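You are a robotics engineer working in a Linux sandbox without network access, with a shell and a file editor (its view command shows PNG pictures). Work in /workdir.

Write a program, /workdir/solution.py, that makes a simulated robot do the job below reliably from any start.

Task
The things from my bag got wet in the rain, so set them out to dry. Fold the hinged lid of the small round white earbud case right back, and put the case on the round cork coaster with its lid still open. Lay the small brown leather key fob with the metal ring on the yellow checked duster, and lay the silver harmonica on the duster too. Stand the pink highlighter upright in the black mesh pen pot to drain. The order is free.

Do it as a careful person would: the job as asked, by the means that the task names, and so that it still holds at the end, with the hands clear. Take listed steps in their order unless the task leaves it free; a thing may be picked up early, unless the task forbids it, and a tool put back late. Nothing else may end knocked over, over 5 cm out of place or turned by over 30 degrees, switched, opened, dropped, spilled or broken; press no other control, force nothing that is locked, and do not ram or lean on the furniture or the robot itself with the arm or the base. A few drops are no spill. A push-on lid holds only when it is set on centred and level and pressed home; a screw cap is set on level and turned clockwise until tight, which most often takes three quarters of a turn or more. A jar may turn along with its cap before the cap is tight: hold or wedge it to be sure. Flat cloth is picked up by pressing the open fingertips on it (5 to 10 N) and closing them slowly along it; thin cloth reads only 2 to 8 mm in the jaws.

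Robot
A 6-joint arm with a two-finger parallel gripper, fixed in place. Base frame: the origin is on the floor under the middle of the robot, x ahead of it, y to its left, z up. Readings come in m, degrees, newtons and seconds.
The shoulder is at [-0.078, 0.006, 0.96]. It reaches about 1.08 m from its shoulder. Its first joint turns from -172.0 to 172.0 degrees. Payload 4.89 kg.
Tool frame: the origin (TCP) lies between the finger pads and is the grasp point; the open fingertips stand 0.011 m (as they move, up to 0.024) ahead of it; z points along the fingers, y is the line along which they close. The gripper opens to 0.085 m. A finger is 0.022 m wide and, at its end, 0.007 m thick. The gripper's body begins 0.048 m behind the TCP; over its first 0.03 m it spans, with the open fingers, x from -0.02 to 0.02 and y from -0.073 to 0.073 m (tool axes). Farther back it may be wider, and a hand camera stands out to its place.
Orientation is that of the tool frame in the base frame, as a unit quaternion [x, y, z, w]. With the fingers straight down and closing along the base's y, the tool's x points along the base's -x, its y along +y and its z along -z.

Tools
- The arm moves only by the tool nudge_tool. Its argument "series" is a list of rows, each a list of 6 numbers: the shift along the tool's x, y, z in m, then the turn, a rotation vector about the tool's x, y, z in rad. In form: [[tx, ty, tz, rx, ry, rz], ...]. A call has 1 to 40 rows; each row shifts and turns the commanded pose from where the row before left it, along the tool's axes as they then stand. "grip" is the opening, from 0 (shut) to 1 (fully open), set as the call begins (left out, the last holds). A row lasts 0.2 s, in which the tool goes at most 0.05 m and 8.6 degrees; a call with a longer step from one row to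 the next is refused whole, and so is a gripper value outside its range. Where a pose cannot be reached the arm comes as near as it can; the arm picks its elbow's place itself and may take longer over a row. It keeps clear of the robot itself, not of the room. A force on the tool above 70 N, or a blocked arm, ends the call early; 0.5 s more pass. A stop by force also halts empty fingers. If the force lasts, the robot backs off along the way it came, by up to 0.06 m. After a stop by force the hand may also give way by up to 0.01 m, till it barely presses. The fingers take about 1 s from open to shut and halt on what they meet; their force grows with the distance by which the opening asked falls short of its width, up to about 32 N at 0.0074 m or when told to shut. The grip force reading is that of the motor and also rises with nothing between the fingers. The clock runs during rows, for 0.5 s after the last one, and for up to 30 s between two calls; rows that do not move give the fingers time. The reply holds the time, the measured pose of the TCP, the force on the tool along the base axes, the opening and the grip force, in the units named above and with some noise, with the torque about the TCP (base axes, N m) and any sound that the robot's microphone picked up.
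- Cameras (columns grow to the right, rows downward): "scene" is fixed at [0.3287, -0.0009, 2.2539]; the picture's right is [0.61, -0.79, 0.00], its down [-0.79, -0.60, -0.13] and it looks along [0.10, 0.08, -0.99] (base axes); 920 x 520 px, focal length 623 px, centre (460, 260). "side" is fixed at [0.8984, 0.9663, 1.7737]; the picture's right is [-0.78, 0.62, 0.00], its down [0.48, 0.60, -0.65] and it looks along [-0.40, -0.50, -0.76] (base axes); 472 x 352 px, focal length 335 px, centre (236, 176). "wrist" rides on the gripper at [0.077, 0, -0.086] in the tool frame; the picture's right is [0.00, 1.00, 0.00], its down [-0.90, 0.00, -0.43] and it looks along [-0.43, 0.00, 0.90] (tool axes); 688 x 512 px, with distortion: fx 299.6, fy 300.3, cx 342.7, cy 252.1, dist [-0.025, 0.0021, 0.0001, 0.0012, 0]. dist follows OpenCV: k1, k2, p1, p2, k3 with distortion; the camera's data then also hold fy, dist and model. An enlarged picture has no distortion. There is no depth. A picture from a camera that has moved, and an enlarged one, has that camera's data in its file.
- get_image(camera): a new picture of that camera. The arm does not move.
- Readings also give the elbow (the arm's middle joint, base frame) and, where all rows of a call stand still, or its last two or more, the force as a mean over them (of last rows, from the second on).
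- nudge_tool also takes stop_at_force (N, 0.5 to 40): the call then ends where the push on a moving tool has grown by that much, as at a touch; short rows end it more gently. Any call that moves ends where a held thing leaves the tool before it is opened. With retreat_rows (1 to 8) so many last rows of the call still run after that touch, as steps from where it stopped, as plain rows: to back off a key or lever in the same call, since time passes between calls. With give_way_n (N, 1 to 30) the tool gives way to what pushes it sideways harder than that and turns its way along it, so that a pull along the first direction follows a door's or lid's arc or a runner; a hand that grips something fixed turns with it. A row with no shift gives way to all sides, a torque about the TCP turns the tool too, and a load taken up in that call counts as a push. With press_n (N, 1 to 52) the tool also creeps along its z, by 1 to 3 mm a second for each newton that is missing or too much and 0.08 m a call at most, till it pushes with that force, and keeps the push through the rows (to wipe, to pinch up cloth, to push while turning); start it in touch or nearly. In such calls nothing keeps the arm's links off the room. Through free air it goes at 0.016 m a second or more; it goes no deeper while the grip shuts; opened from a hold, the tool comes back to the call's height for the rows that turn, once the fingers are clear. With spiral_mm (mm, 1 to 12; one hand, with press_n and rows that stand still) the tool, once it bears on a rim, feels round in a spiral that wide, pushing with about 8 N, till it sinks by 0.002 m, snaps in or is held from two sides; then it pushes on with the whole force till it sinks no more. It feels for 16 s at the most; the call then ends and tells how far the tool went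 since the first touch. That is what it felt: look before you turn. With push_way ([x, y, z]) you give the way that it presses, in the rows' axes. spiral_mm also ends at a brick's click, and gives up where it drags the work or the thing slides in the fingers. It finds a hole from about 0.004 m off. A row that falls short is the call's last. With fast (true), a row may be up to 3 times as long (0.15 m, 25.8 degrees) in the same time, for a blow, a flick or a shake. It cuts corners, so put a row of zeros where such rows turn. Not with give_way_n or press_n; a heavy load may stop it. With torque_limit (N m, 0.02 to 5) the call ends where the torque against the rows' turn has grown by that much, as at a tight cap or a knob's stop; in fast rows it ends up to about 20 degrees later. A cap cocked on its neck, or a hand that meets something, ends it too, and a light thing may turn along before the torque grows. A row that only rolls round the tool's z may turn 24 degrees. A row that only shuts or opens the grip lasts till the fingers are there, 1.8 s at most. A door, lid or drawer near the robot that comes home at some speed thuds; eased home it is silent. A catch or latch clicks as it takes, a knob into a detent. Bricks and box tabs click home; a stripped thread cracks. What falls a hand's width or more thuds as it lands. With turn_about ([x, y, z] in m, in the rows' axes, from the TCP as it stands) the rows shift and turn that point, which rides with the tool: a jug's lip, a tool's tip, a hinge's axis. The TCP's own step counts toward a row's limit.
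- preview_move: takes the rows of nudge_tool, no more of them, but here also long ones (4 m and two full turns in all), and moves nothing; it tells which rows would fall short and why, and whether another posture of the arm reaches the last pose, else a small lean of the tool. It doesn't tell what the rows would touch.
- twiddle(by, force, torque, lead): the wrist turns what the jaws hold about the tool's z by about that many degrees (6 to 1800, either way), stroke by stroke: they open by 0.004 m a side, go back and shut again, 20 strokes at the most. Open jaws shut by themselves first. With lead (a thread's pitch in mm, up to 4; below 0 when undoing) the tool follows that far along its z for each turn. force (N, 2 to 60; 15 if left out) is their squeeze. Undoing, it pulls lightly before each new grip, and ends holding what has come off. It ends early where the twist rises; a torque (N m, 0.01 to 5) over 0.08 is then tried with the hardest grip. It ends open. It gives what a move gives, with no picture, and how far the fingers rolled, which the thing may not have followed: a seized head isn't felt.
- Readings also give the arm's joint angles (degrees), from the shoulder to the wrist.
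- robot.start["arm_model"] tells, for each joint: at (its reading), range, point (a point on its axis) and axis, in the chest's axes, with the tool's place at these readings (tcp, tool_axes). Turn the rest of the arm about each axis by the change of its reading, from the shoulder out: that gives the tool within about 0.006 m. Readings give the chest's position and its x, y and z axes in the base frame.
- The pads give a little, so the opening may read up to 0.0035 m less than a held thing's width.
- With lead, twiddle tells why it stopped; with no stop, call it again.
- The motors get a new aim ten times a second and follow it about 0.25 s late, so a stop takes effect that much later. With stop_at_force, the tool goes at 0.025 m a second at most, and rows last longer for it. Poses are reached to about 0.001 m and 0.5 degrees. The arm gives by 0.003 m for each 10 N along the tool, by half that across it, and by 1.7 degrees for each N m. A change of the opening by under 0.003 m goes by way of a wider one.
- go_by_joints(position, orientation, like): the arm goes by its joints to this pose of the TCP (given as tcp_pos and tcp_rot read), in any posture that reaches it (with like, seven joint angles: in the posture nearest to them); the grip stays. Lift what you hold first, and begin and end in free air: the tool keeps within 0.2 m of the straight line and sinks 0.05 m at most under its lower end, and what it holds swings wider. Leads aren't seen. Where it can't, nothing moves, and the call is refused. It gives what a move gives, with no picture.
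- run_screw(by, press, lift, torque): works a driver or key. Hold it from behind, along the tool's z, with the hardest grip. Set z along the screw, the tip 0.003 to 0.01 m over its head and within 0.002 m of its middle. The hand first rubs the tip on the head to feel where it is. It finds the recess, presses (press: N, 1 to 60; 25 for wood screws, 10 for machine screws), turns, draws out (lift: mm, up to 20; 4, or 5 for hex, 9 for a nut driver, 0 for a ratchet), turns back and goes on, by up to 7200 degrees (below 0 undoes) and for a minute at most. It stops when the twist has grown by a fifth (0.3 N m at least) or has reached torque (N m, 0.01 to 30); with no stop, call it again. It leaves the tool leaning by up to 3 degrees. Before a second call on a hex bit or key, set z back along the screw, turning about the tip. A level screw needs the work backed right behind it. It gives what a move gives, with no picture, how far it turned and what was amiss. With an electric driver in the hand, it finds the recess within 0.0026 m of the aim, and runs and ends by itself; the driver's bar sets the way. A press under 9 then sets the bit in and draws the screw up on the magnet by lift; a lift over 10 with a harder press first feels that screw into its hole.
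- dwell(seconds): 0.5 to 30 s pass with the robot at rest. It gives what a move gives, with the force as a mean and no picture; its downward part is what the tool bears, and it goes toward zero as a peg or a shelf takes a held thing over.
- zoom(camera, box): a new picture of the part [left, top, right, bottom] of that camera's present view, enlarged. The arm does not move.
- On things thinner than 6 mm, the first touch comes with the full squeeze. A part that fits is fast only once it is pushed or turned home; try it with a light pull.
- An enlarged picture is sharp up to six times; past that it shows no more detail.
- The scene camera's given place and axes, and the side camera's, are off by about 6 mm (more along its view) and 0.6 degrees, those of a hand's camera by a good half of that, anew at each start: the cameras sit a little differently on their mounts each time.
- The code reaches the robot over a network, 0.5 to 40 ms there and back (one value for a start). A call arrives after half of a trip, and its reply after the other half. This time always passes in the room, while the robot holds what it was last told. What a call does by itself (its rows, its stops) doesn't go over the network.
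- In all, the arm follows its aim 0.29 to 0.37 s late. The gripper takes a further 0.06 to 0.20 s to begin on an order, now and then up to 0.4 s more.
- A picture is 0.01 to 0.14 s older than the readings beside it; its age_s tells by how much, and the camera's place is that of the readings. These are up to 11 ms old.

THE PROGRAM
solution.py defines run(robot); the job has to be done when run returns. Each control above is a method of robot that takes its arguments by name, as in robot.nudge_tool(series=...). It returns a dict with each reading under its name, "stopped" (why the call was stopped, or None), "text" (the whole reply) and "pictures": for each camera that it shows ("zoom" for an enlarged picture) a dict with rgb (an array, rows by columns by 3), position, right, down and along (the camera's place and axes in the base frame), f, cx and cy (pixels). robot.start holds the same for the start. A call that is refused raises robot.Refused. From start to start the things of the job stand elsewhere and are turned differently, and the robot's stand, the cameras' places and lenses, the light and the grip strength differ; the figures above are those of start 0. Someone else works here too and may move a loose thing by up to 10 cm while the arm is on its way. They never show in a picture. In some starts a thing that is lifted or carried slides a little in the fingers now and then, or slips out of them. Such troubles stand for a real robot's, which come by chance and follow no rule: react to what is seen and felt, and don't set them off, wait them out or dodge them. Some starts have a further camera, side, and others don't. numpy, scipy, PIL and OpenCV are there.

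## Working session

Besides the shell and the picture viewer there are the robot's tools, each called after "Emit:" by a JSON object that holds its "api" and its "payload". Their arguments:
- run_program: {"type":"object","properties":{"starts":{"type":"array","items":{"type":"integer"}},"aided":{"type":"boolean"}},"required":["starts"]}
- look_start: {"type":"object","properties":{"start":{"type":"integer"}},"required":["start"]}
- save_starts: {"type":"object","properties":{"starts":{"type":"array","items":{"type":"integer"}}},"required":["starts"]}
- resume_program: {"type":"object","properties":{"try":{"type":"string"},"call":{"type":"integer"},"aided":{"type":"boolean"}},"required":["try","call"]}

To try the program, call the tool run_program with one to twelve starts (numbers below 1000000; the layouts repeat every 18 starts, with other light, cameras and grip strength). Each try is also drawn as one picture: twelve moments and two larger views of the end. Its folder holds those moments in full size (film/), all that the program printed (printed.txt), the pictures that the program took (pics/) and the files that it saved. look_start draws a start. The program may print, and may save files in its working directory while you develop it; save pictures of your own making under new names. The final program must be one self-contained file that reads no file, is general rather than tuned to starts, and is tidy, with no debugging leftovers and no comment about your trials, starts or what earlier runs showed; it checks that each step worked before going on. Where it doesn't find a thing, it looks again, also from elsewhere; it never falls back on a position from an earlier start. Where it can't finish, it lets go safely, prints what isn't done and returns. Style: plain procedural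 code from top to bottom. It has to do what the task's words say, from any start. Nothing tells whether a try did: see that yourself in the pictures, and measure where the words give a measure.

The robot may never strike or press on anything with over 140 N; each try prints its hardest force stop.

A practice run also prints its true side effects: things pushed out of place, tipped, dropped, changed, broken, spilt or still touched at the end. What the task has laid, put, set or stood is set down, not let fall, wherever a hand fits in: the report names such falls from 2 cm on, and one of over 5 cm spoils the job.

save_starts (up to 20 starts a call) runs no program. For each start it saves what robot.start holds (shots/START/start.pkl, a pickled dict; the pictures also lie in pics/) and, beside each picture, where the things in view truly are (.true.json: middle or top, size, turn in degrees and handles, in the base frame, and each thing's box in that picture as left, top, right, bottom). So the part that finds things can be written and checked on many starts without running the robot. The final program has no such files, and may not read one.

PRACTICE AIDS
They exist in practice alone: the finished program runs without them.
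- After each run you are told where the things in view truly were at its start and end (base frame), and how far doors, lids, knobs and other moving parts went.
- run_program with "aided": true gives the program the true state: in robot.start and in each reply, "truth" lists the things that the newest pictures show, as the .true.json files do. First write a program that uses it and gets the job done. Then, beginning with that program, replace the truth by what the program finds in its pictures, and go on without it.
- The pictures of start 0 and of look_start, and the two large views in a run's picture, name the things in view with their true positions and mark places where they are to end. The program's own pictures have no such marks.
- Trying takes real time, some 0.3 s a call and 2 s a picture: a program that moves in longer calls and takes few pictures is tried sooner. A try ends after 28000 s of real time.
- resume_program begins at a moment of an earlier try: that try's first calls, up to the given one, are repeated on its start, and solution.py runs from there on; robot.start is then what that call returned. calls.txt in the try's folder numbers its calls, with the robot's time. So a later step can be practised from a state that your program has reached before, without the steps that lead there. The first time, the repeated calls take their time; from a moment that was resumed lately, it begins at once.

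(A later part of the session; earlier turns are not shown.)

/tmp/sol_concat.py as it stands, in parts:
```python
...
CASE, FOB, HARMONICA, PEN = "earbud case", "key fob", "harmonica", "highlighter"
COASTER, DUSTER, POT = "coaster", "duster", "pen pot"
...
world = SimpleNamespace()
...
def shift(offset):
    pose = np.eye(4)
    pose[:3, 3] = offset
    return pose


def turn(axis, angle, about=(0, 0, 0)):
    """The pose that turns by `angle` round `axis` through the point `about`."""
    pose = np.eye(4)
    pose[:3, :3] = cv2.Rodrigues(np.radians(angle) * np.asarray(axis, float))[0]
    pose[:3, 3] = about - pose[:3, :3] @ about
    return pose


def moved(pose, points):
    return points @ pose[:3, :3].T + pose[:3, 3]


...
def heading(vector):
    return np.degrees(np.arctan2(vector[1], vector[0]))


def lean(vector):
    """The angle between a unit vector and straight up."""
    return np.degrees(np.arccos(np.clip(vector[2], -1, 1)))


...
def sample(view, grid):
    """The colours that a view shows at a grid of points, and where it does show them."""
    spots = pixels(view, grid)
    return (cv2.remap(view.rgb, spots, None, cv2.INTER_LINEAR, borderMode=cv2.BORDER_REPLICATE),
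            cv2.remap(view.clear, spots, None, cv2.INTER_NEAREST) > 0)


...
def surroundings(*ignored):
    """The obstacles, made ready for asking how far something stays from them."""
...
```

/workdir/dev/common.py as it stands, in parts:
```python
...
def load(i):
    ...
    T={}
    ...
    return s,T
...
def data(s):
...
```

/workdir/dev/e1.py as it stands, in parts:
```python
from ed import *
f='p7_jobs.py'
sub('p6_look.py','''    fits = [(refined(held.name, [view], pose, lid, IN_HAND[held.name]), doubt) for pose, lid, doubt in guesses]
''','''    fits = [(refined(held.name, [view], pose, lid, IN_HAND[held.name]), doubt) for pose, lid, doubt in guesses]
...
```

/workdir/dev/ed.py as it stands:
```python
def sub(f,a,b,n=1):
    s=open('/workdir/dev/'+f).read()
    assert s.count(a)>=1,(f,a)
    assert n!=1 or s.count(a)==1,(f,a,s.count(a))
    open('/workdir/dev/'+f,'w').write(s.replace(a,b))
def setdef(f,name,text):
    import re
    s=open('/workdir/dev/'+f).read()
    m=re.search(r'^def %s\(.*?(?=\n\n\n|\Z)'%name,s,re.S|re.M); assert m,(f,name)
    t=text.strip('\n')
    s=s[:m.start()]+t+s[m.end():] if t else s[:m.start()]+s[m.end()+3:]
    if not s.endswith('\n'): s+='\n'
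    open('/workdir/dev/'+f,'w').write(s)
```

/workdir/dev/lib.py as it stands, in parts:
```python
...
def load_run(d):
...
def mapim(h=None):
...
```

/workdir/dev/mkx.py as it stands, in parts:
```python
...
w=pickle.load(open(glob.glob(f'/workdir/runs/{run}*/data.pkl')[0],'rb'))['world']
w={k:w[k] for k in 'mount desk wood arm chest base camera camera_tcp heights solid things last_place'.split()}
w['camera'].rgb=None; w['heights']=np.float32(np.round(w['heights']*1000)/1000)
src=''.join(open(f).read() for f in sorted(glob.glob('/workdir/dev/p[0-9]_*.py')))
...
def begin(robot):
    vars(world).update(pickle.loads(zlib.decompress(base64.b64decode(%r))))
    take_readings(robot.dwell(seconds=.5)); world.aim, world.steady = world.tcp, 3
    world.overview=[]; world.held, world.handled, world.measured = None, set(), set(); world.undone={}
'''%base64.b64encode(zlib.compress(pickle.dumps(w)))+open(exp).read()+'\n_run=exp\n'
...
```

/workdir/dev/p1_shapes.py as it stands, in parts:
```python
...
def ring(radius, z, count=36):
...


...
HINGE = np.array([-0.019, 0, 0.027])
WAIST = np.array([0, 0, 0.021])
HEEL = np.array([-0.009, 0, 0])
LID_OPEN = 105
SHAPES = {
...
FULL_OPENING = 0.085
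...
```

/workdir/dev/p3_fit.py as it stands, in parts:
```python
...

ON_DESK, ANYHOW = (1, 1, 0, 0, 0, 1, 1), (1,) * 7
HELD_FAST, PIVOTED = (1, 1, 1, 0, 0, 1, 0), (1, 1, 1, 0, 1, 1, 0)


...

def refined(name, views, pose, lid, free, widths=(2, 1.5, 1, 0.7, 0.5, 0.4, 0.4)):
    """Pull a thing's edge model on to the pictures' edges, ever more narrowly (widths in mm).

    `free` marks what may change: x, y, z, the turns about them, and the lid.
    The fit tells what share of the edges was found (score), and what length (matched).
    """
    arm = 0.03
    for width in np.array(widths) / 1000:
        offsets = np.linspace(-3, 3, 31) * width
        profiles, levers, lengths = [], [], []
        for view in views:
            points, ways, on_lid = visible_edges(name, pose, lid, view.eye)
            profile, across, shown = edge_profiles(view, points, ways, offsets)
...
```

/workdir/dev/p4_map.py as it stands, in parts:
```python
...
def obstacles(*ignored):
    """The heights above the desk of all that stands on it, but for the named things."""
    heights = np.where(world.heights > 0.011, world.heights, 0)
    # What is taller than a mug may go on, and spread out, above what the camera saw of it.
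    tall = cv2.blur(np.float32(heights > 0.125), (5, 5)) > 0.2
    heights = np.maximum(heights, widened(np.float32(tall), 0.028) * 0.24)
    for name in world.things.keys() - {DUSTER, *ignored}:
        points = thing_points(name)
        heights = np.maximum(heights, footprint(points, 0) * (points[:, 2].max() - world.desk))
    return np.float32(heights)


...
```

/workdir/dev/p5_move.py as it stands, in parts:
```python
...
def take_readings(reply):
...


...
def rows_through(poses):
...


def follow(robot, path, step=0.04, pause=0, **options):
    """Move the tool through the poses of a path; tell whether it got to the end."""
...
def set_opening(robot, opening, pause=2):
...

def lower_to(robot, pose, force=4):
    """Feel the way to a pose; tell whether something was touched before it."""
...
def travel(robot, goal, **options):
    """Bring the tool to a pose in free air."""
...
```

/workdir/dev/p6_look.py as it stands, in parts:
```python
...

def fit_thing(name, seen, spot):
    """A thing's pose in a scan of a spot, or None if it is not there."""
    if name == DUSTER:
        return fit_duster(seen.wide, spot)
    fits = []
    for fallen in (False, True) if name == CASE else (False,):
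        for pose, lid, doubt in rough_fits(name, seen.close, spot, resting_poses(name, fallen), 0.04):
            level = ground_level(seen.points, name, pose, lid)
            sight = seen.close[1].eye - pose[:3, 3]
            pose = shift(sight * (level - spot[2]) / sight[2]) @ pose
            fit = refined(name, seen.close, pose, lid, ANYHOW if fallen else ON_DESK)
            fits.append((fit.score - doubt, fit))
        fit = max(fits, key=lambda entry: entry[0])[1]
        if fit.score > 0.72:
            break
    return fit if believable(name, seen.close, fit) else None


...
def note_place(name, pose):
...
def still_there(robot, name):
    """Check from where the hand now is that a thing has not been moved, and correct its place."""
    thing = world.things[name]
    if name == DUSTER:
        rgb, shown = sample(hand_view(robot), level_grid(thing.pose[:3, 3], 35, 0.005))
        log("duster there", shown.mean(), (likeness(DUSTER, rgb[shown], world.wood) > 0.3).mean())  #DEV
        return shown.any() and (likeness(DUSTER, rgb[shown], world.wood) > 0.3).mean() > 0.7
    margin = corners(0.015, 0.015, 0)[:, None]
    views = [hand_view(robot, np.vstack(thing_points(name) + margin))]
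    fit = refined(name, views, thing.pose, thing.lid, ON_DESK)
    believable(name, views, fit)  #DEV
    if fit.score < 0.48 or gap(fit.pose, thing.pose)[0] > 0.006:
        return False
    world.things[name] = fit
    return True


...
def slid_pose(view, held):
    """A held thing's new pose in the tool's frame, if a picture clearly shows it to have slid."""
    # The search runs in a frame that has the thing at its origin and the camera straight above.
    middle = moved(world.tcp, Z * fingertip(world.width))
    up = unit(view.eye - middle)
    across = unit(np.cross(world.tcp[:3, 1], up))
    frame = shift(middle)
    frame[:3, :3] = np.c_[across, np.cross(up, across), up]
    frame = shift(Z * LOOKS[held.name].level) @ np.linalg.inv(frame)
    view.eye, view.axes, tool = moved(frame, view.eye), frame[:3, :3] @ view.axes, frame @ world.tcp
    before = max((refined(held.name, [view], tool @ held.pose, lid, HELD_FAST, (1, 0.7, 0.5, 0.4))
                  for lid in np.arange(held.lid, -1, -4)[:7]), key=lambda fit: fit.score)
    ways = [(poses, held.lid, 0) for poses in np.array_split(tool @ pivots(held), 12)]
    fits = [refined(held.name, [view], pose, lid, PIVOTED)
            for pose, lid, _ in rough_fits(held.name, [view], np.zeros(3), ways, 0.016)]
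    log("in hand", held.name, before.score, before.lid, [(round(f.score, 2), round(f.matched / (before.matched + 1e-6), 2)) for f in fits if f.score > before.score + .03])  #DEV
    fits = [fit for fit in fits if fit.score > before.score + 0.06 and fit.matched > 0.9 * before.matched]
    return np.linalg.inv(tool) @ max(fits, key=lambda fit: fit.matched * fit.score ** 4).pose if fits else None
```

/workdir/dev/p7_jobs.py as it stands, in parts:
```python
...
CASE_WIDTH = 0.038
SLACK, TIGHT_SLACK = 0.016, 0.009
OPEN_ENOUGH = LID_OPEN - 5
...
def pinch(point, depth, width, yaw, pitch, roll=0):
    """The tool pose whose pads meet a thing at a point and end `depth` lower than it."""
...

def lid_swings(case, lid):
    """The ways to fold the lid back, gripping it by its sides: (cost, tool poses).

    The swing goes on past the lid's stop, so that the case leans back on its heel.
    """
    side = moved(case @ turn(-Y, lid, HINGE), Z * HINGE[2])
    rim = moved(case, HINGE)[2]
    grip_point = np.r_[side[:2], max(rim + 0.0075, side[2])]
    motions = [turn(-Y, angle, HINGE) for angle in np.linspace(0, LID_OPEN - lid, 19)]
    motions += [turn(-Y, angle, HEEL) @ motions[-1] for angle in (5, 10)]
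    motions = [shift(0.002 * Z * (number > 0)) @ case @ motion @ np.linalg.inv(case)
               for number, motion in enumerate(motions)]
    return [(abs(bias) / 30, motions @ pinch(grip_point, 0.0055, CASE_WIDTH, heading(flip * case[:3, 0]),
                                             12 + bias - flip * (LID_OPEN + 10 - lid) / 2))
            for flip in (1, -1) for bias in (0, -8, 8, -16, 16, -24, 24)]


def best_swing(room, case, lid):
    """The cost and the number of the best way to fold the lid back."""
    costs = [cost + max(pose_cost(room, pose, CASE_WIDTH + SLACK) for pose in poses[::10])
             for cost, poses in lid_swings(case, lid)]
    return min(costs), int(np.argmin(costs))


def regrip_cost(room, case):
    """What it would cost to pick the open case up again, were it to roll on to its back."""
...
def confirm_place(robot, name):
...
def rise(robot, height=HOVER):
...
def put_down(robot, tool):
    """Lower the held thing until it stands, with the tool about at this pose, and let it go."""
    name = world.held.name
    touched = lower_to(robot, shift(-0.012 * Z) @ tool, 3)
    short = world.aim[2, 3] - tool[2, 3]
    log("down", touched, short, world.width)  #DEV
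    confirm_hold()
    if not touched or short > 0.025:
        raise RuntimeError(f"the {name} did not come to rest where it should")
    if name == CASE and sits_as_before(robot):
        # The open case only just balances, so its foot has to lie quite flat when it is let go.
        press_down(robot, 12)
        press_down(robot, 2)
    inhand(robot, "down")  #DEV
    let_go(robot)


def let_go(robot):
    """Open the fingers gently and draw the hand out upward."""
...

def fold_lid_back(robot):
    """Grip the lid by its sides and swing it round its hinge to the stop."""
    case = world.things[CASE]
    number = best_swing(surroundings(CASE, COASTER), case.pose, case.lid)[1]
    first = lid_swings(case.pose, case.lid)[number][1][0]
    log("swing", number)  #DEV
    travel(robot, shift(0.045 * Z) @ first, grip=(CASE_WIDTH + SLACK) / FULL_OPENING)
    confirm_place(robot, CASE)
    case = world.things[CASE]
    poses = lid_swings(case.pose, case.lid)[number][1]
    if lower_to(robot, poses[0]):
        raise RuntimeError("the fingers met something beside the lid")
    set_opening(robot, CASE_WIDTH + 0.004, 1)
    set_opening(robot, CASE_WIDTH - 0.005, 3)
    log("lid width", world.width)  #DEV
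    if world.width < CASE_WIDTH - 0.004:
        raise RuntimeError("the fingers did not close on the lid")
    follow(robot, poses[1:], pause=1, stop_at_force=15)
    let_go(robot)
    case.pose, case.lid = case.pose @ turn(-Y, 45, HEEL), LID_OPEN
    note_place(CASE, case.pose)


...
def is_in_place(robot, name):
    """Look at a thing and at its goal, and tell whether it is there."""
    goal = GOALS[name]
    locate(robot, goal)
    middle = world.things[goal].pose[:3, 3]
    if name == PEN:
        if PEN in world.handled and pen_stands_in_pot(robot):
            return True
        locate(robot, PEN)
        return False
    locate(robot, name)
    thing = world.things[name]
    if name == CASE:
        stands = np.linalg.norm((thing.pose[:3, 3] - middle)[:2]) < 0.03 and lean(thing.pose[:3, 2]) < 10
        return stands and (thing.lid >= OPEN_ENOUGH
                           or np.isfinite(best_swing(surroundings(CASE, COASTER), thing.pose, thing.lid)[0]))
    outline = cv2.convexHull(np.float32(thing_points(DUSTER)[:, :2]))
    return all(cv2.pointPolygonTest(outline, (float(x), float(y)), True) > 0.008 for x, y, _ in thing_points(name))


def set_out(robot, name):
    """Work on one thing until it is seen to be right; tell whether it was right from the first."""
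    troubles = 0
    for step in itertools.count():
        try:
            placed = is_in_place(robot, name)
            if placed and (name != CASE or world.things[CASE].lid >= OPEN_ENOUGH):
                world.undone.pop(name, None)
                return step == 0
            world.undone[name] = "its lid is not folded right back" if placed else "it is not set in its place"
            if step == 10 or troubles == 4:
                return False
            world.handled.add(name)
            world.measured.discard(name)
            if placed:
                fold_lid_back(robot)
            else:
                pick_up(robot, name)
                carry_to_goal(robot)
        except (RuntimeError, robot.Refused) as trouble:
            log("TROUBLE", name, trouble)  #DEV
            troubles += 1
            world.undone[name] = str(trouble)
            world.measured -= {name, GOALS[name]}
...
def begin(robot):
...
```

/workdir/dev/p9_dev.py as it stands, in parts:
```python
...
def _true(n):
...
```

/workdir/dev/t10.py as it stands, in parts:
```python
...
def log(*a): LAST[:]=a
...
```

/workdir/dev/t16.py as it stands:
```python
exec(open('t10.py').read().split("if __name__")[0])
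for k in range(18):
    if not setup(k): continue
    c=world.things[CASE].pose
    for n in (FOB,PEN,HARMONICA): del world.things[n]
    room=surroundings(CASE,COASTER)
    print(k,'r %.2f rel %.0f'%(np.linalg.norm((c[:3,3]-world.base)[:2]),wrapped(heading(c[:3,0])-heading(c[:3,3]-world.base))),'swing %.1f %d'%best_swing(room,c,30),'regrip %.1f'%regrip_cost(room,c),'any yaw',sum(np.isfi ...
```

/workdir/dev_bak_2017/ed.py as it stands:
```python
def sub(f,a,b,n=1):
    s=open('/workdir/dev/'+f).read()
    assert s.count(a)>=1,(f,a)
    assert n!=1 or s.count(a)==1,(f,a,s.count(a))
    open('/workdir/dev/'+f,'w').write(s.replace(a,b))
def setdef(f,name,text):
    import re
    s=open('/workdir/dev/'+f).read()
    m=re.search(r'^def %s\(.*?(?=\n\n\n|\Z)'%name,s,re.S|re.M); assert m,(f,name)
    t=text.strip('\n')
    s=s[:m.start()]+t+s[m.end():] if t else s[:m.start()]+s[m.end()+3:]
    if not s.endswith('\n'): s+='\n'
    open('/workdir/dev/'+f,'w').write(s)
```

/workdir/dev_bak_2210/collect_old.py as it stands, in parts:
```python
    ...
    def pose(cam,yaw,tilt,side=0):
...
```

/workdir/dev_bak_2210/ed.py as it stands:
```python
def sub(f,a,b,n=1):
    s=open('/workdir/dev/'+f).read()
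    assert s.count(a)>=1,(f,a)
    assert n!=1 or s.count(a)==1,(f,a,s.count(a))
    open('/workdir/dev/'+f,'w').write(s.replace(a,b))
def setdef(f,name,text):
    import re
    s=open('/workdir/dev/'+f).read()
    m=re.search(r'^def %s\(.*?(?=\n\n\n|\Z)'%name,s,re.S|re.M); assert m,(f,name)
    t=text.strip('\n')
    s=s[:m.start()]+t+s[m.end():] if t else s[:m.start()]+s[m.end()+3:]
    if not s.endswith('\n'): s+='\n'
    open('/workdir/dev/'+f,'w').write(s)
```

```bash
cd /workdir/dev; python3 - <<'E'
from ed import *
sub('p1_shapes.py','''HEEL = np.array([-0.009, 0, 0])
LID_OPEN = 105''','''HEEL, TOE = -0.009 * X, 0.009 * X
LID_CATCH, LID_OPEN = 6, 105''')
sub('p6_look.py','''def fit_thing(name, seen, spot):''','''def turned_to_hinge(views, pose):
    """A shut case is round but for its hinge pin: turn its pose till the pin is where the rim looks odd."""
    rim = moved(pose, np.array([ring(-radius, HINGE[2], 360)[:-1] for radius in (0.0195, 0.02)]))
    shade = np.log(np.float32(np.vstack([sample(view, rim)[0] for view in views])) + 20)
    odd = np.abs(shade - ndimage.median_filter(shade, (1, 91, 1), mode="wrap")).sum((0, 2))
    return pose @ turn(Z, ndimage.uniform_filter1d(odd, 29, mode="wrap").argmax())


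def fit_thing(name, seen, spot):''')
sub('p6_look.py','''            break
    return fit if believable''','''            break
    if name == CASE and fit.lid < LID_CATCH:
        fit.pose, fit.lid = turned_to_hinge(seen.close, fit.pose), 0
    return fit if believable''')
setdef('p5_move.py','press_down','''
def press_down(robot, force, drag=np.zeros(3)):
    """Bear straight down with a force for a moment, drawing the tool along by `drag` meanwhile."""
    rows = rows_through([world.aim, shift(drag / 8) @ world.aim]) * 8
    take_readings(robot.nudge_tool(series=rows, press_n=force, push_way=(-world.aim[2, :3]).tolist()))
    world.aim = shift(drag + Z * (world.tcp[2, 3] - 0.0003 * force - world.aim[2, 3])) @ world.aim
''')
setdef('p7_jobs.py','lid_swings','''
def lid_swings(case, lid):
    """The ways to swing the lid back, gripping it by its sides: (cost, tool poses)."""
    side = moved(case @ turn(-Y, lid, HINGE), Z * HINGE[2])
    grip_point = np.r_[side[:2], max(moved(case, HINGE)[2] + 0.008, side[2])]
    if lid < LID_CATCH:
        # A shut case is first tilted forward; it then rolls back on to its foot with the lid ajar.
        motions = [shift(0.003 * Z) @ turn(Y, 45, WAIST)]
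        motions += [turn(Y, angle, TOE) @ turn(-Y, 50 + angle, HINGE) for angle in (30, 15, 0)]
        halfway = 0
    else:
        # The swing goes on past the lid's stop, so that the case leans back on its heel.
        motions = [turn(-Y, angle, HINGE) for angle in np.linspace(0, LID_OPEN - lid, 19)[1:]]
        motions += [turn(-Y, angle, HEEL) @ motions[-1] for angle in (5, 10)]
        motions = list(shift(0.002 * Z) @ motions)
        halfway = (LID_OPEN + 10 - lid) / 2
    motions = case @ ([np.eye(4)] + motions) @ np.linalg.inv(case)
    return [(abs(bias) / 30, motions @ pinch(grip_point, 0.0055, CASE_WIDTH, heading(flip * case[:3, 0]),
                                             12 + bias - flip * halfway))
            for flip in (1, -1) for bias in (0, -8, 8, -16, 16, -24, 24)]
''')
sub('p7_jobs.py','for pose in poses[::10])','for pose in poses[[0, 1, len(poses) // 2, -1]])')
setdef('p7_jobs.py','fold_lid_back','''
def swing_lid(robot):
    """Grip the lid by its sides and swing it round its hinge: to the stop, or ajar if it is shut."""
    case = world.things[CASE]
    shut = case.lid < LID_CATCH
    number = best_swing(surroundings(CASE, COASTER), case.pose, case.lid)[1]
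    first = lid_swings(case.pose, case.lid)[number][1][0]
    log("swing", number, shut)  #DEV
    travel(robot, shift(0.045 * Z) @ first, grip=(CASE_WIDTH + SLACK) / FULL_OPENING)
    confirm_place(robot, CASE)
    poses = lid_swings(world.things[CASE].pose, case.lid)[number][1]
    if lower_to(robot, poses[0]):
        raise RuntimeError("the fingers met something beside the lid")
    set_opening(robot, CASE_WIDTH + 0.004, 1)
    set_opening(robot, 0 if shut else CASE_WIDTH - 0.005, 3)
    log("lid width", world.width)  #DEV
    if world.width < CASE_WIDTH - (0.007 if shut else 0.004):
        raise RuntimeError("the fingers did not close on the lid")
    if shut:
        # Drawn along on its front, the body drags behind and so comes out of the lid's catch.
        follow(robot, [shift(0.003 * Z) @ poses[0], poses[1]], pause=1, stop_at_force=15)
        press_down(robot, 3)
        press_down(robot, 3, 0.02 * case.pose[:3, 0])
        rise(robot, 0.005)
    follow(robot, poses[1 + shut:], pause=1, stop_at_force=15)
    let_go(robot)
    case = world.things[CASE]
    case.pose, case.lid = case.pose @ turn(-Y, 45, HEEL), LID_OPEN
    note_place(CASE, case.pose)
''')
sub('p7_jobs.py','''        stands = np.linalg.norm((thing.pose[:3, 3] - middle)[:2]) < 0.03 and lean(thing.pose[:3, 2]) < 10
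        return stands and (thing.lid >= OPEN_ENOUGH
                           or np.isfinite(best_swing(surroundings(CASE, COASTER), thing.pose, thing.lid)[0]))
''','''        return np.linalg.norm((thing.pose[:3, 3] - middle)[:2]) < 0.03 and lean(thing.pose[:3, 2]) < 10
''')
sub('p7_jobs.py','''def set_out(robot, name):''','''def lid_can_be_swung(on_coaster):
    """Whether the case stands with room to swing its lid; off the coaster, only with ample room."""
    case, room = world.things[CASE], surroundings(CASE, COASTER)
    if case.lid >= OPEN_ENOUGH or lean(case.pose[:3, 2]) > 10:
        return False
    cost = best_swing(room, case.pose, case.lid)[0] + regrip_cost(room, case.pose)
    log("can swing", cost)  #DEV
    return cost < (np.inf if on_coaster else 6)


def set_out(robot, name):''')
sub('p7_jobs.py','''            if placed:
                fold_lid_back(robot)''','''            if name == CASE and lid_can_be_swung(placed):
                swing_lid(robot)''')
E
cat t10.py | head -30; python3 t16.py
```

```text
exec(open('lib.py').read())
import json
load_run('017_start45'); world.failed_grasps=[]; world.held=None
def log(*a): LAST[:]=a
LAST=[]
def layout(k):
    T={}
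    for f in glob.glob(f'/workdir/shots/{k}/pics/*.true.json'):
        T.update({t['name']:t for t in json.load(open(f))['things']})
    return T
du=world.things[DUSTER]; H0=world.heights,world.solid
def setup(k):
    T=layout(k)
    if not all(n in T for n in (CASE,FOB,HARMONICA,PEN,COASTER,POT)): return False
    world.things={n:SimpleNamespace(pose=true_pose(n,T),lid=30*(n==CASE)) for n in (CASE,FOB,HARMONICA,PEN,COASTER,POT)}; d=(np.array(T[DUSTER]['centre'])-(.449,.275,0))*(1,1,0)
    world.things[DUSTER]=SimpleNamespace(pose=shift(d)@du.pose,lid=0,outline=du.outline+d)
    world.heights,world.solid=[np.roll(a,np.round(d[1::-1]/CELL).astype(int),(0,1)) for a in H0]
    return True
def displaced(n,rng):
    room=surroundings(n); p0=world.things[n].pose
    for _ in range(60):
        p=shift(turn(Z,rng.uniform(0,360))[:3,0]*rng.uniform(.05,.1))@p0@turn(Z,rng.uniform(-20,20))
        world.things[n].pose=p
        pts=moved(p,load_points(SimpleNamespace(name=n,lid=world.things[n].lid)))
        if (widened(obstacles(n),.008)[cells(pts)]>0).any() or not ndimage.binary_closing(world.solid,iterations=3)[cells(pts)].all(): continue
        return True
    return False
if __name__=='__main__':
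  names={'c':CASE,'f':FOB,'h':HARMONICA,'p':PEN}
  for n in [names[c] for c in sys.argv[1]]:
0 r 0.95 rel 9 swing inf 0 regrip 5.2 any yaw 0
1 r 0.67 rel -45 swing 0.9 7 regrip 4.5 any yaw 12
3 r 0.75 rel 48 swing 1.3 8 regrip 1.0 any yaw 10
4 r 0.79 rel -99 swing 2.7 11 regrip 5.0 any yaw 6
5 r 0.81 rel 53 swing 1.3 0 regrip 1.0 any yaw 5
6 r 0.79 rel -97 swing 1.0 0 regrip 1.1 any yaw 6
7 r 0.80 rel 115 swing 1.5 7 regrip 1.6 any yaw 8
8 r 0.95 rel 170 swing inf 0 regrip 8.0 any yaw 0
9 r 0.94 rel -105 swing inf 0 regrip 8.0 any yaw 0
10 r 0.78 rel 81 swing 1.0 0 regrip 1.0 any yaw 6
11 r 0.85 rel 175 swing inf 0 regrip 8.0 any yaw 2
12 r 0.82 rel 5 swing inf 0 regrip 4.5 any yaw 6
13 r 0.83 rel 163 swing inf 0 regrip 8.0 any yaw 5
14 r 0.85 rel 29 swing inf 0 regrip 1.1 any yaw 5
15 r 0.81 rel -61 swing 1.2 0 regrip 1.1 any yaw 6
16 r 0.73 rel -129 swing 1.6 11 regrip 2.3 any yaw 11
17 r 0.75 rel 177 swing inf 0 regrip 1.5 any yaw 10
```

```bash
cd /workdir/dev; sed -i 's/np.inf if on_coaster else 6/np.inf if on_coaster else 4/' p7_jobs.py; sed -i 's/world.overview=\[\];/world.overview=[]; world.failed_grasps=[];/' mkx.py; cat > x12.py <<'E'
def exp(robot):
    begin(robot)
    def tr(tag):
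        r=robot.get_image(camera="wrist"); t=_T[CASE]; P=_true(CASE); l=_T[CASE+' lid']
        log('X',tag,'t',t['tilt'],t['centre'],'l',l['now'],'w',world.width,_T[COASTER]['centre'])
        world.things[CASE]=SimpleNamespace(pose=P,lid=l['now']); return world.things[CASE]
    c=tr('now')
    c.pose[2,3]=.756; yaw=heading(c.pose[:3,0])
    T=pinch(moved(c.pose,np.array([0,0,.04])),.001,.001,yaw,0)
    follow(robot,[shift(.06*Z)@T,shift(.035*Z)@T],grip=0,pause=3); lower_to(robot,T,3); rise(robot,.08); c=tr('shut')
    set_out(robot,CASE)
E
python3 mkx.py 007_start40 x12.py
```

```text
180427
```

Emit:
{"api": "resume_program", "payload": {"try": "007_start40", "call": 333, "aided": true}}

```text
start 40: the program ran to its end; ended at 483 s after 19 calls; force stops 0; side effects: none; picture: runs/026_start40/film.png
truly, at the start (base frame, m): earbud case lid middle [0.148, 0.791, 0.796], turned to 29.7 degrees (shut 0.0, open 105.0); earbud case middle [0.154, 0.789, 0.767], turned 74.0 degrees; coaster middle [0.351, 0.476, 0.753], turned 159.0 degrees; key fob middle [0.315, 0.77, 0.756], turned -139.0 degrees; duster middle [0.449, 0.275, 0.751], its own corners [[0.338, 0.155, 0.751], [0.553, 0.16, 0.753], [0.551, 0.379, 0.753], [0.336, 0.375, 0.752]], 100% lying open; harmonica middle [0.56, 0.631, 0.76], turned 10.0 degrees; highlighter middle [0.441, 0.635, 0.758], turned -101.0 degrees; pen pot middle [0.68, 0.583, 0.799], turned 65.0 degrees
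truly, at the end (base frame, m): earbud case lid middle [0.351, 0.474, 0.79], turned to -0.0 degrees (shut 0.0, open 105.0); earbud case middle [0.351, 0.474, 0.77], turned 0.0 degrees; coaster middle [0.351, 0.476, 0.753], turned 159.0 degrees; key fob middle [0.45, 0.246, 0.754], turned 180.0 degrees; duster middle [0.449, 0.275, 0.751], its own corners [[0.338, 0.155, 0.751], [0.553, 0.16, 0.753], [0.551, 0.379, 0.753], [0.336, 0.375, 0.752]], 100% lying open; harmonica middle [0.447, 0.315, 0.761], turned 0.0 degrees; highlighter middle [0.678, 0.584, 0.815], turned -39.0 degrees; pen pot middle [0.679, 0.583, 0.799], turned 65.0 degrees; microphone fader middle [0.628, 0.438, 0.802], slid to 0.0 (shut 0.0, open 0.06); keyboard fader middle [0.628, 0.394, 0.802], slid to 0.0 (shut 0.0, open 0.06); computer fader middle [0.628, 0.35, 0.802], slid to 0.0 (shut 0.0, open 0.06); main fader middle [0.628, 0.288, 0.802], slid to 0.0 (shut 0.0, open 0.06); microphone gain knob middle [0.742, 0.438, 0.803], turned to -135.0 degrees (shut -135.0, open 135.0); keyboard gain knob middle [0.742, 0.394, 0.803], turned to -135.0 degrees (shut -135.0, open 135.0); mixer middle [0.72, 0.36, 0.772], turned -90.0 degrees; computer gain knob middle [0.742, 0.35, 0.803], turned to -135.0 degrees (shut -135.0, open 135.0)
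truly, parts that move: earbud case lid turns from 0 (shut) to 105 (open) degrees: 29.7 at the start, -0 to 29.7 on the way, -0 at the end; microphone fader slides from 0 (shut) to 60 (open) mm: 0 at the start, 0 to 0 on the way, 0 at the end; keyboard fader slides from 0 (shut) to 60 (open) mm: 0 at the start, 0 to 0 on the way, 0 at the end; computer fader slides from 0 (shut) to 60 (open) mm: 0 at the start, 0 to 0 on the way, 0 at the end; main fader slides from 0 (shut) to 60 (open) mm: 0 at the start, 0 to 0 on the way, 0 at the end; microphone gain knob turns from -135 (shut) to 135 (open) degrees: -135 at the start, -135 to -135 on the way, -135 at the end; keyboard gain knob turns from -135 (shut) to 135 (open) degrees: -135 at the start, -135 to -135 on the way, -135 at the end; computer gain knob turns from -135 (shut) to 135 (open) degrees: -135 at the start, -135 to -135 on the way, -135 at the end
```

```bash
cd /workdir/dev; grep -v "as much as was asked" ../runs/026_start40/log.txt | cut -c1-170 | head -60
```

```text
#2 466s X now t 0 [0.351, 0.474, 0.77] l 29.5 w 0.0849 [0.351, 0.476, 0.753]
#4 471s SOUND heard: click
#6 474s X shut t 0 [0.351, 0.474, 0.77] l -0 w 0 [0.351, 0.476, 0.753]
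#19 483s cpu 3.004 undone {'earbud case': 'index 97 is out of bounds for axis 0 with size 3'} {'harmonica': ([0.447, 0.315, 0.761], 0), 'key fob': ([0.45, 0.246, 0.754], 
```

```bash
cd /workdir/dev; python3 - <<'E'
from ed import *
sub('mkx.py',"w['camera'].rgb=None;","import lib; lib.load_run(run); w['wood']=lib.world.wood\nw['camera'].rgb=None;")
E
python3 mkx.py 007_start40 x12.py
```

```text
181575
```

Emit:
{"api": "resume_program", "payload": {"try": "007_start40", "call": 333, "aided": true}}

```text
start 40: the program ran to its end; ended at 1057 s after 366 calls; force stops 0; side effects: none; picture: runs/027_start40/film.png
truly, at the start (base frame, m): earbud case lid middle [0.148, 0.791, 0.796], turned to 29.7 degrees (shut 0.0, open 105.0); earbud case middle [0.154, 0.789, 0.767], turned 74.0 degrees; coaster middle [0.351, 0.476, 0.753], turned 159.0 degrees; key fob middle [0.315, 0.77, 0.756], turned -139.0 degrees; duster middle [0.449, 0.275, 0.751], its own corners [[0.338, 0.155, 0.751], [0.553, 0.16, 0.753], [0.551, 0.379, 0.753], [0.336, 0.375, 0.752]], 100% lying open; harmonica middle [0.56, 0.631, 0.76], turned 10.0 degrees; highlighter middle [0.441, 0.635, 0.758], turned -101.0 degrees; pen pot middle [0.68, 0.583, 0.799], turned 65.0 degrees
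truly, at the end (base frame, m): earbud case lid middle [0.347, 0.458, 0.79], turned to -0.0 degrees (shut 0.0, open 105.0); earbud case middle [0.347, 0.458, 0.77], turned -30.0 degrees; coaster middle [0.353, 0.477, 0.753], turned 160.0 degrees; key fob middle [0.45, 0.246, 0.754], turned 180.0 degrees; duster middle [0.449, 0.275, 0.751], its own corners [[0.338, 0.155, 0.751], [0.553, 0.16, 0.753], [0.551, 0.379, 0.753], [0.336, 0.375, 0.752]], 100% lying open; harmonica middle [0.447, 0.315, 0.761], turned 0.0 degrees; highlighter middle [0.678, 0.584, 0.815], turned -39.0 degrees; pen pot middle [0.679, 0.583, 0.799], turned 65.0 degrees; microphone fader middle [0.628, 0.438, 0.802], slid to 0.0 (shut 0.0, open 0.06); keyboard fader middle [0.628, 0.394, 0.802], slid to 0.0 (shut 0.0, open 0.06); computer fader middle [0.628, 0.35, 0.802], slid to 0.0 (shut 0.0, open 0.06); main fader middle [0.628, 0.288, 0.802], slid to 0.0 (shut 0.0, open 0.06); microphone gain knob middle [0.742, 0.438, 0.803], turned to -135.0 degrees (shut -135.0, open 135.0); keyboard gain knob middle [0.742, 0.394, 0.803], turned to -135.0 degrees (shut -135.0, open 135.0); mixer middle [0.72, 0.36, 0.772], turned -90.0 degrees; computer gain knob middle [0.742, 0.35, 0.803], turned to -135.0 degrees (shut -135.0, open 135.0)
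truly, parts that move: earbud case lid turns from 0 (shut) to 105 (open) degrees: 29.7 at the start, -0 to 29.7 on the way, -0 at the end; microphone fader slides from 0 (shut) to 60 (open) mm: 0 at the start, 0 to 0 on the way, 0 at the end; keyboard fader slides from 0 (shut) to 60 (open) mm: 0 at the start, 0 to 0 on the way, 0 at the end; computer fader slides from 0 (shut) to 60 (open) mm: 0 at the start, 0 to 0 on the way, 0 at the end; main fader slides from 0 (shut) to 60 (open) mm: 0 at the start, 0 to 0 on the way, 0 at the end; microphone gain knob turns from -135 (shut) to 135 (open) degrees: -135 at the start, -135 to -135 on the way, -135 at the end; keyboard gain knob turns from -135 (shut) to 135 (open) degrees: -135 at the start, -135 to -135 on the way, -135 at the end; computer gain knob turns from -135 (shut) to 135 (open) degrees: -135 at the start, -135 to -135 on the way, -135 at the end
```

```bash
cd /workdir/dev; grep -v "as much as was asked" ../runs/027_start40/log.txt | cut -c1-170 | head -60
```

```text
#2 466s X now t 0 [0.351, 0.474, 0.77] l 29.5 w 0.0849 [0.351, 0.476, 0.753]
#4 471s SOUND heard: click
#6 473s X shut t 0 [0.351, 0.474, 0.77] l -0 w 0 [0.351, 0.476, 0.753]
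#19 483s fit coaster [0.3503,0.4757,0.7504] -2.9 lean 0 lid 0 around 0.01 score 0.68 colour 0.67 ERR [-0.7,-0.3,0.4] -0.0 tilt 0
#31 491s fit earbud case [0.35,0.4739,0.7564] -89.63 lean 0 lid 0 around 0.00 score 0.82 colour 0.71 ERR [-1.0,-0.1,-0.1] 0.4 tilt 0 lid -0.0
#31 491s can swing 9.029
#31 491s swing 4 True
#34 501s fit earbud case [0.3494,0.479,0.7564] -91.02 lean 0 lid 0 around 0.00 score 0.47 colour 0.55 ERR [-1.6,5.0,-0.1] -1.0 tilt 0 lid -0.0
#34 501s TROUBLE earbud case the earbud case is no longer where it was seen
#49 513s fit coaster [0.3505,0.4759,0.75] 1.411 lean 0 lid 0 around 0.01 score 0.69 colour 0.67 ERR [-0.5,-0.1,0.0] -0.0 tilt 0
#61 521s fit earbud case [0.35,0.474,0.756] -89.68 lean 0 lid 0 around 0.00 score 0.83 colour 0.71 ERR [-1.0,-0.0,-0.5] 0.3 tilt 0 lid -0.0
#61 521s can swing 8.8
#61 521s swing 4 True
#64 531s fit earbud case [0.3497,0.4793,0.756] -75.9 lean 0 lid 0 around 0.00 score 0.48 colour 0.56 ERR [-1.3,5.3,-0.5] 14.1 tilt 0 lid -0.0
#64 531s TROUBLE earbud case the earbud case is no longer where it was seen
#79 543s fit coaster [0.3503,0.476,0.75] -2.083 lean 0 lid 0 around 0.02 score 0.68 colour 0.67 ERR [-0.7,-0.0,0.0] -0.0 tilt 0
#91 551s fit earbud case [0.3502,0.474,0.756] -90.38 lean 0 lid 0 around 0.00 score 0.82 colour 0.72 ERR [-0.8,-0.0,-0.5] -0.4 tilt 0 lid -0.0
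#91 551s can swing 8.593
#91 551s swing 4 True
#94 560s fit earbud case [0.3499,0.4793,0.756] -90.78 lean 0 lid 0 around 0.00 score 0.47 colour 0.57 ERR [-1.1,5.3,-0.5] -0.8 tilt 0 lid -0.0
#94 560s TROUBLE earbud case the earbud case is no longer where it was seen
#109 572s fit coaster [0.3504,0.4758,0.75] -2.555 lean 0 lid 0 around 0.02 score 0.67 colour 0.67 ERR [-0.6,-0.2,0.0] -0.0 tilt 0
#121 580s fit earbud case [0.35,0.4739,0.756] -90.14 lean 0 lid 0 around 0.00 score 0.82 colour 0.71 ERR [-1.0,-0.1,-0.5] -0.1 tilt 0 lid -0.0
#121 580s can swing 8.714
#121 580s swing 4 True
#124 590s fit earbud case [0.3499,0.4789,0.756] -91.51 lean 0 lid 0 around 0.00 score 0.49 colour 0.57 ERR [-1.1,4.9,-0.5] -1.5 tilt 0 lid -0.0
#127 596s lid width 0.0325
#130 603s MOVED earbud case [0.349, 0.474, 0.772] 1 [0.349, 0.466, 0.771] 0 61 last seen 129 tcp [0.3489,0.4571,0.8107]
#131 604s MOVED earbud case [0.349, 0.466, 0.771] 0 [0.349, 0.465, 0.777] 0 61 last seen 130 tcp [0.3486,0.4371,0.8091]
#132 606s MOVED earbud case [0.349, 0.465, 0.777] 0 [0.354, 0.478, 0.771] 1 71 last seen 131 tcp [0.3486,0.437,0.8142]
#132 606s SOUND heard: click
#132 606s short stopped in row 9: the held thing left the tool; the commanded pose is now the measured one True 0.04115 41.49 [-0.3, 0.1, 2.1] ['heard: click']
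#148 621s fit earbud case [0.3544,0.4913,0.7663] -42.63 lean 72 lid 0 around 0.00 score 0.72 colour 0.73 ERR [-1.2,0.7,-0.1] 4.4 tilt 70 lid -0.0
#148 621s grasp earbud case 8.057 open 0.054 [0.3532,0.4633,0.788] z [-0.0608,0.5078,-0.8594] y [0.9832,-0.1178,-0.1392] [30.9,27.6,0.0,130.8,172.0,62.2,133.3] 0.004352
#151 650s fit earbud case [0.3544,0.4915,0.7663] -42.94 lean 72 lid 0.3089 around 0.00 score 0.71 colour 0.73 ERR [-1.3,0.9,-0.1] 4.1 tilt 70 lid -0.0
#153 654s fit earbud case [0.3544,0.4913,0.7663] -42.52 lean 72 lid 0.9904 around 0.02 score 0.65 colour 0.61 ERR [-1.2,0.7,-0.1] 4.5 tilt 70 lid -0.0
#155 657s width 0.0375
#157 658s in hand earbud case 0.6825 0.9904 []
#157 658s sits earbud case False ERR [-1.6,0.3,-0.0] -7.0 tilt 70 lid -0.0
#157 658s place earbud case 22.27 [0.3445,0.4671,0.7892] z [-0.6585,-0.0768,-0.7487] x [0.7449,0.0755,-0.6629] [35.8,39.3,0.0,91.7,93.3,71.1,-156.7]
#161 678s in hand earbud case 0.5426 0.9904 [(np.float64(0.74), np.float64(1.27)), (np.float64(0.74), np.float64(1.26)), (np.float64(0.74), np.float64(1.29))]
#161 678s sits earbud case ('SLID', (np.float64(0.002401414201303421), np.float64(6.325811885645673))) ERR [0.5,1.0,0.7] -3.9 tilt 5 lid 2.4
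#161 678s place earbud case 22.22 [0.3435,0.4665,0.7906] z [-0.5904,-0.039,-0.8062] x [0.7965,0.1335,-0.5898] [36.1,36.1,0.0,96.4,100.7,71.6,-157.6]
#164 689s in hand earbud case 0.7399 0.9904 []
#164 689s sits earbud case False ERR [-1.6,0.6,0.6] -4.8 tilt 0 lid 2.4
#165 689s fit coaster [0.3513,0.4763,0.75] 3.091 lean 0 lid 0 around 0.03 score 0.74 colour 0.76 ERR [0.3,0.3,0.0] -0.0 tilt 0
#167 691s fit coaster [0.3511,0.4763,0.75] 3.331 lean 0 lid 0 around 0.05 score 0.74 colour 0.62 ERR [0.1,0.3,0.0] -0.0 tilt 0
#168 693s down True 0.0001292 0.0372
#169 693s in hand earbud case 0.7112 0.9904 []
#169 693s sits earbud case False ERR [-0.8,0.1,-0.4] -4.8 tilt 0 lid 1.7
#172 698s inhand down 0.0372 ERR [-1.0,0.1,-0.6] -4.8 tilt 1 lid -0.0
#188 715s fit earbud case [0.3345,0.4657,0.756] -145.1 lean 0 lid 0 around 0.01 score 0.83 colour 0.70 ERR [-0.5,-0.3,-0.5] -1.1 tilt 0 lid -0.0
#188 715s can swing inf
#188 715s grasp earbud case 2.666 open 0.054 [0.3364,0.467,0.7887] z [-0.1704,-0.1191,-0.9781] y [-0.5727,0.8197,0.0] [44.2,29.1,0.0,107.6,124.9,88.1,9.1] 0.009223
#191 736s fit earbud case [0.3343,0.4656,0.756] -135.7 lean 0 lid 0.9106 around 0.00 score 0.80 colour 0.70 ERR [-0.7,-0.4,-0.5] 8.3 tilt 0 lid -0.0
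#193 740s fit earbud case [0.3345,0.4658,0.756] -134.5 lean 0 lid 0.2055 around 0.00 score 0.71 colour 0.29 ERR [-0.5,-0.2,-0.5] 9.5 tilt 0 lid -0.0
#195 743s width 0.037
#197 744s in hand earbud case 0.7439 0.2055 []
#197 744s sits earbud case False ERR [-0.1,0.1,-0.0] 10.5 tilt 0 lid -0.0
#197 744s place earbud case 23.32 [0.3389,0.464,0.7896] z [-0.1515,-0.1451,-0.9778] x [-0.706,-0.6764,0.2098] [44.6,29.1,0.0,107.3,124.3,89.8,0.8]
```

```bash
cd /workdir/dev; cat > t22.py <<'E'
exec(open('lib.py').read())
for run in ('027_start40','021_start43','021_start48'):
    load_run(run); room=surroundings(CASE,COASTER); g=world.things[COASTER].pose[:3,3]
    for lid in (0,30):
        print(run,lid,' '.join('%.1f'%best_swing(room,shift(g)@turn(Z,y)@shift((.02,0,.006)),lid)[0] for y in range(0,360,15)))
    if run[:3]=='027': cv2.imwrite('/tmp/v.png',cv2.resize(mapim(),None,fx=2,fy=2)[...,::-1])
E
python3 t22.py
```

```text
027_start40 0 inf inf inf inf inf inf inf 4.7 inf inf inf inf inf inf inf inf inf 4.1 10.5 inf inf inf inf inf
027_start40 30 inf inf inf inf inf 9.4 2.6 7.5 inf inf inf inf inf inf inf inf inf inf 4.1 inf 4.8 inf inf inf
021_start43 0 1.4 1.4 inf inf 1.2 0.9 0.9 1.0 1.0 1.0 1.0 1.0 0.9 inf inf inf 1.5 1.1 0.9 1.0 1.1 1.3 1.5 1.4
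021_start43 30 0.9 1.3 inf 7.4 1.1 0.9 0.9 1.0 1.0 1.0 1.1 1.0 1.0 1.1 inf inf 1.1 0.9 0.9 1.0 1.0 1.0 1.0 0.9
021_start48 0 4.3 2.2 1.1 0.9 1.2 0.9 0.9 0.9 1.0 1.3 2.8 7.4 7.4 2.2 inf 1.1 1.6 1.1 0.9 0.9 1.0 1.0 1.3 6.6
021_start48 30 2.7 1.6 0.8 1.1 1.1 0.8 0.9 0.9 1.0 1.0 1.3 2.3 2.3 2.2 inf 0.8 1.1 0.9 0.9 0.9 1.0 1.0 1.3 2.6
```

View /tmp/v.png

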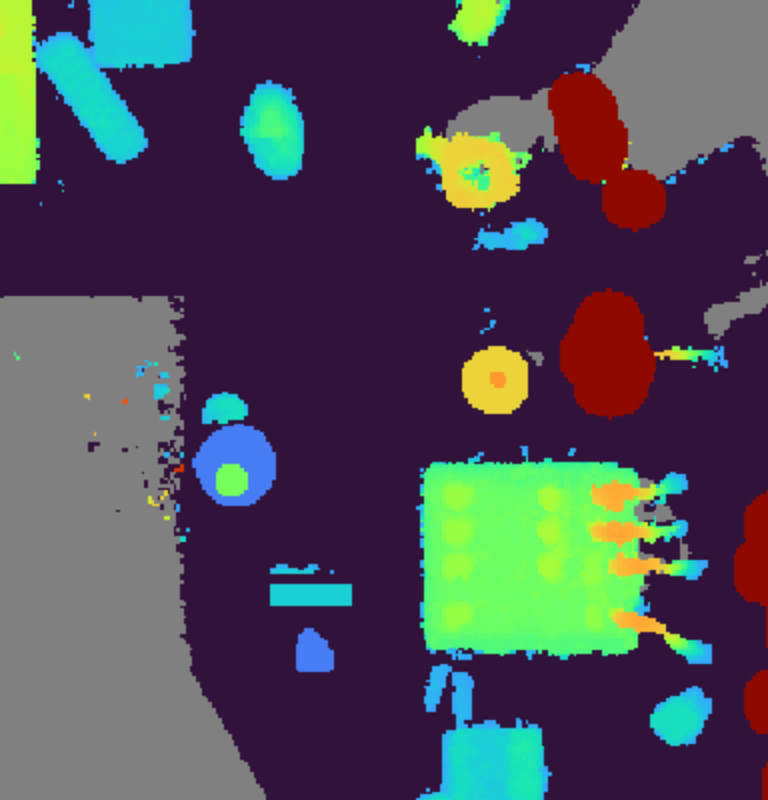

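```bash
cd /workdir/dev; cat > t23.py <<'E'
exec(open('lib.py').read())
ims=[]
for run in sys.argv[1:]:
    vars(world).update(pickle.load(open(glob.glob(f'/workdir/runs/{run}*/data.pkl')[0],'rb'))['world']); ims.append(mapim())
ims+=[ims[0]*0]*(-len(ims)%4)
cv2.imwrite('/tmp/v.png',np.vstack([np.hstack(ims[i:i+4]) for i in range(0,len(ims),4)])[...,::-1])
E
python3 t23.py 007_start40 021_start43 021_start44 021_start49 021_start50 021_start51 021_start53 021_start57
```

```text
(no output)
```

View /tmp/v.png

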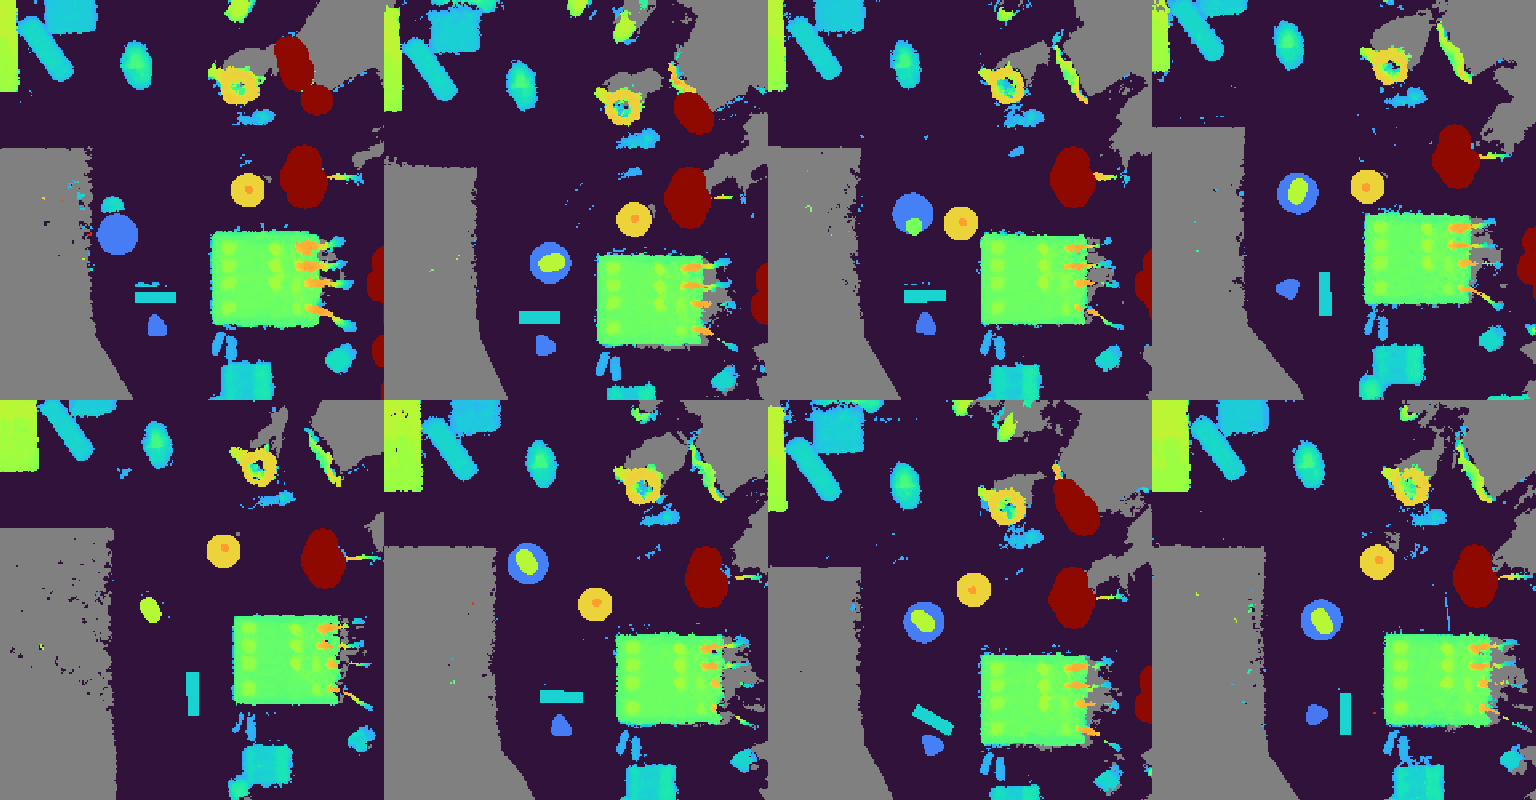

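```bash
cd /workdir/dev; python3 - <<'E'
from ed import *
sub('p4_map.py','''    heights = np.where(world.heights > 0.011, world.heights, 0)
''','''    patches, _ = ndimage.label(world.heights > 0.011, np.ones((3, 3)))
    heights = world.heights * (patches > 0) * (np.bincount(patches.ravel())[patches] > 7)
''')
sub('p6_look.py','''    fit = refined(name, views, thing.pose, thing.lid, ON_DESK)
''','''    free = UNTURNED if name == CASE and thing.lid < LID_CATCH else ON_DESK
    fit = max((refined(name, views, thing.pose, thing.lid, free, widths) for widths in (WIDE, NARROW)),
              key=lambda fit: fit.score)
''')
sub('p6_look.py','HELD_FAST, (1, 0.7, 0.5, 0.4))','HELD_FAST, NARROW)')
sub('p3_fit.py','''ON_DESK, ANYHOW = (1, 1, 0, 0, 0, 1, 1), (1,) * 7
HELD_FAST, PIVOTED = (1, 1, 1, 0, 0, 1, 0), (1, 1, 1, 0, 1, 1, 0)
''','''# What a fit may change: x, y, z, the turns about them, and the lid.
ON_DESK, UNTURNED, ANYHOW = (1, 1, 0, 0, 0, 1, 1), (1, 1, 0, 0, 0, 0, 0), (1,) * 7
HELD_FAST, PIVOTED = (1, 1, 1, 0, 0, 1, 0), (1, 1, 1, 0, 1, 1, 0)
# From how far (mm) the pictures' edges pull on a model, round by round.
NARROW = (1, 0.7, 0.5, 0.4)
WIDE = (2, 1.5, *NARROW, 0.4)
''')
sub('p3_fit.py','''widths=(2, 1.5, 1, 0.7, 0.5, 0.4, 0.4)):
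    """Pull a thing's edge model on to the pictures' edges, ever more narrowly (widths in mm).

    `free` marks what may change: x, y, z, the turns about them, and the lid.
''','''widths=WIDE):
    """Pull a thing's edge model on to the pictures' edges, ever more narrowly.

''')
E
grep -n "swing\|inhand down" ../runs/021_start43/log.txt | cut -c1-80
cat >> x12.py <<'E'
    for k in range(2):
        c=tr('again')
        if c.lid<100: return
        # close the lid again by the reverse swing
        number = best_swing(surroundings(CASE, COASTER), c.pose, 15)[1]; poses=lid_swings(c.pose,15)[number][1][:19]
        poses=shift(-.002*Z)@poses[1:]
        travel(robot,shift(.045*Z)@poses[-1],grip=.054/.085); lower_to(robot,poses[-1]); set_opening(robot,.042,1); set_opening(robot,.034,3)
        follow(robot,list(poses[::-1])+[c.pose@turn(Y,20,HINGE)@np.linalg.inv(c.pose)@poses[0]],pause=1); let_go(robot); tr('shut'); world.measured.discard(CASE); set_out(robot,CASE)
E
python3 mkx.py 021_start43 x12.py
```

```text
38:#190 239s inhand down 0.028 ERR [5.2,-0.4,-0.1] 0.1 tilt 0
51:#222 289s inhand down 0.0461 ERR [-0.6,0.6,-1.5] -0.1 tilt 1
66:#256 339s inhand down 0.0168 ERR [0.2,0.7,0.4] -35.9 tilt 90
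80:#292 407s inhand down 0.0375 ERR [0.5,0.4,-0.9] -0.0 tilt 0 lid 29.8
82:#308 422s swing 0
99:#351 506s inhand down 0.0372 ERR [0.9,0.4,0.2] -0.2 tilt 1 lid 105.0
164736
```

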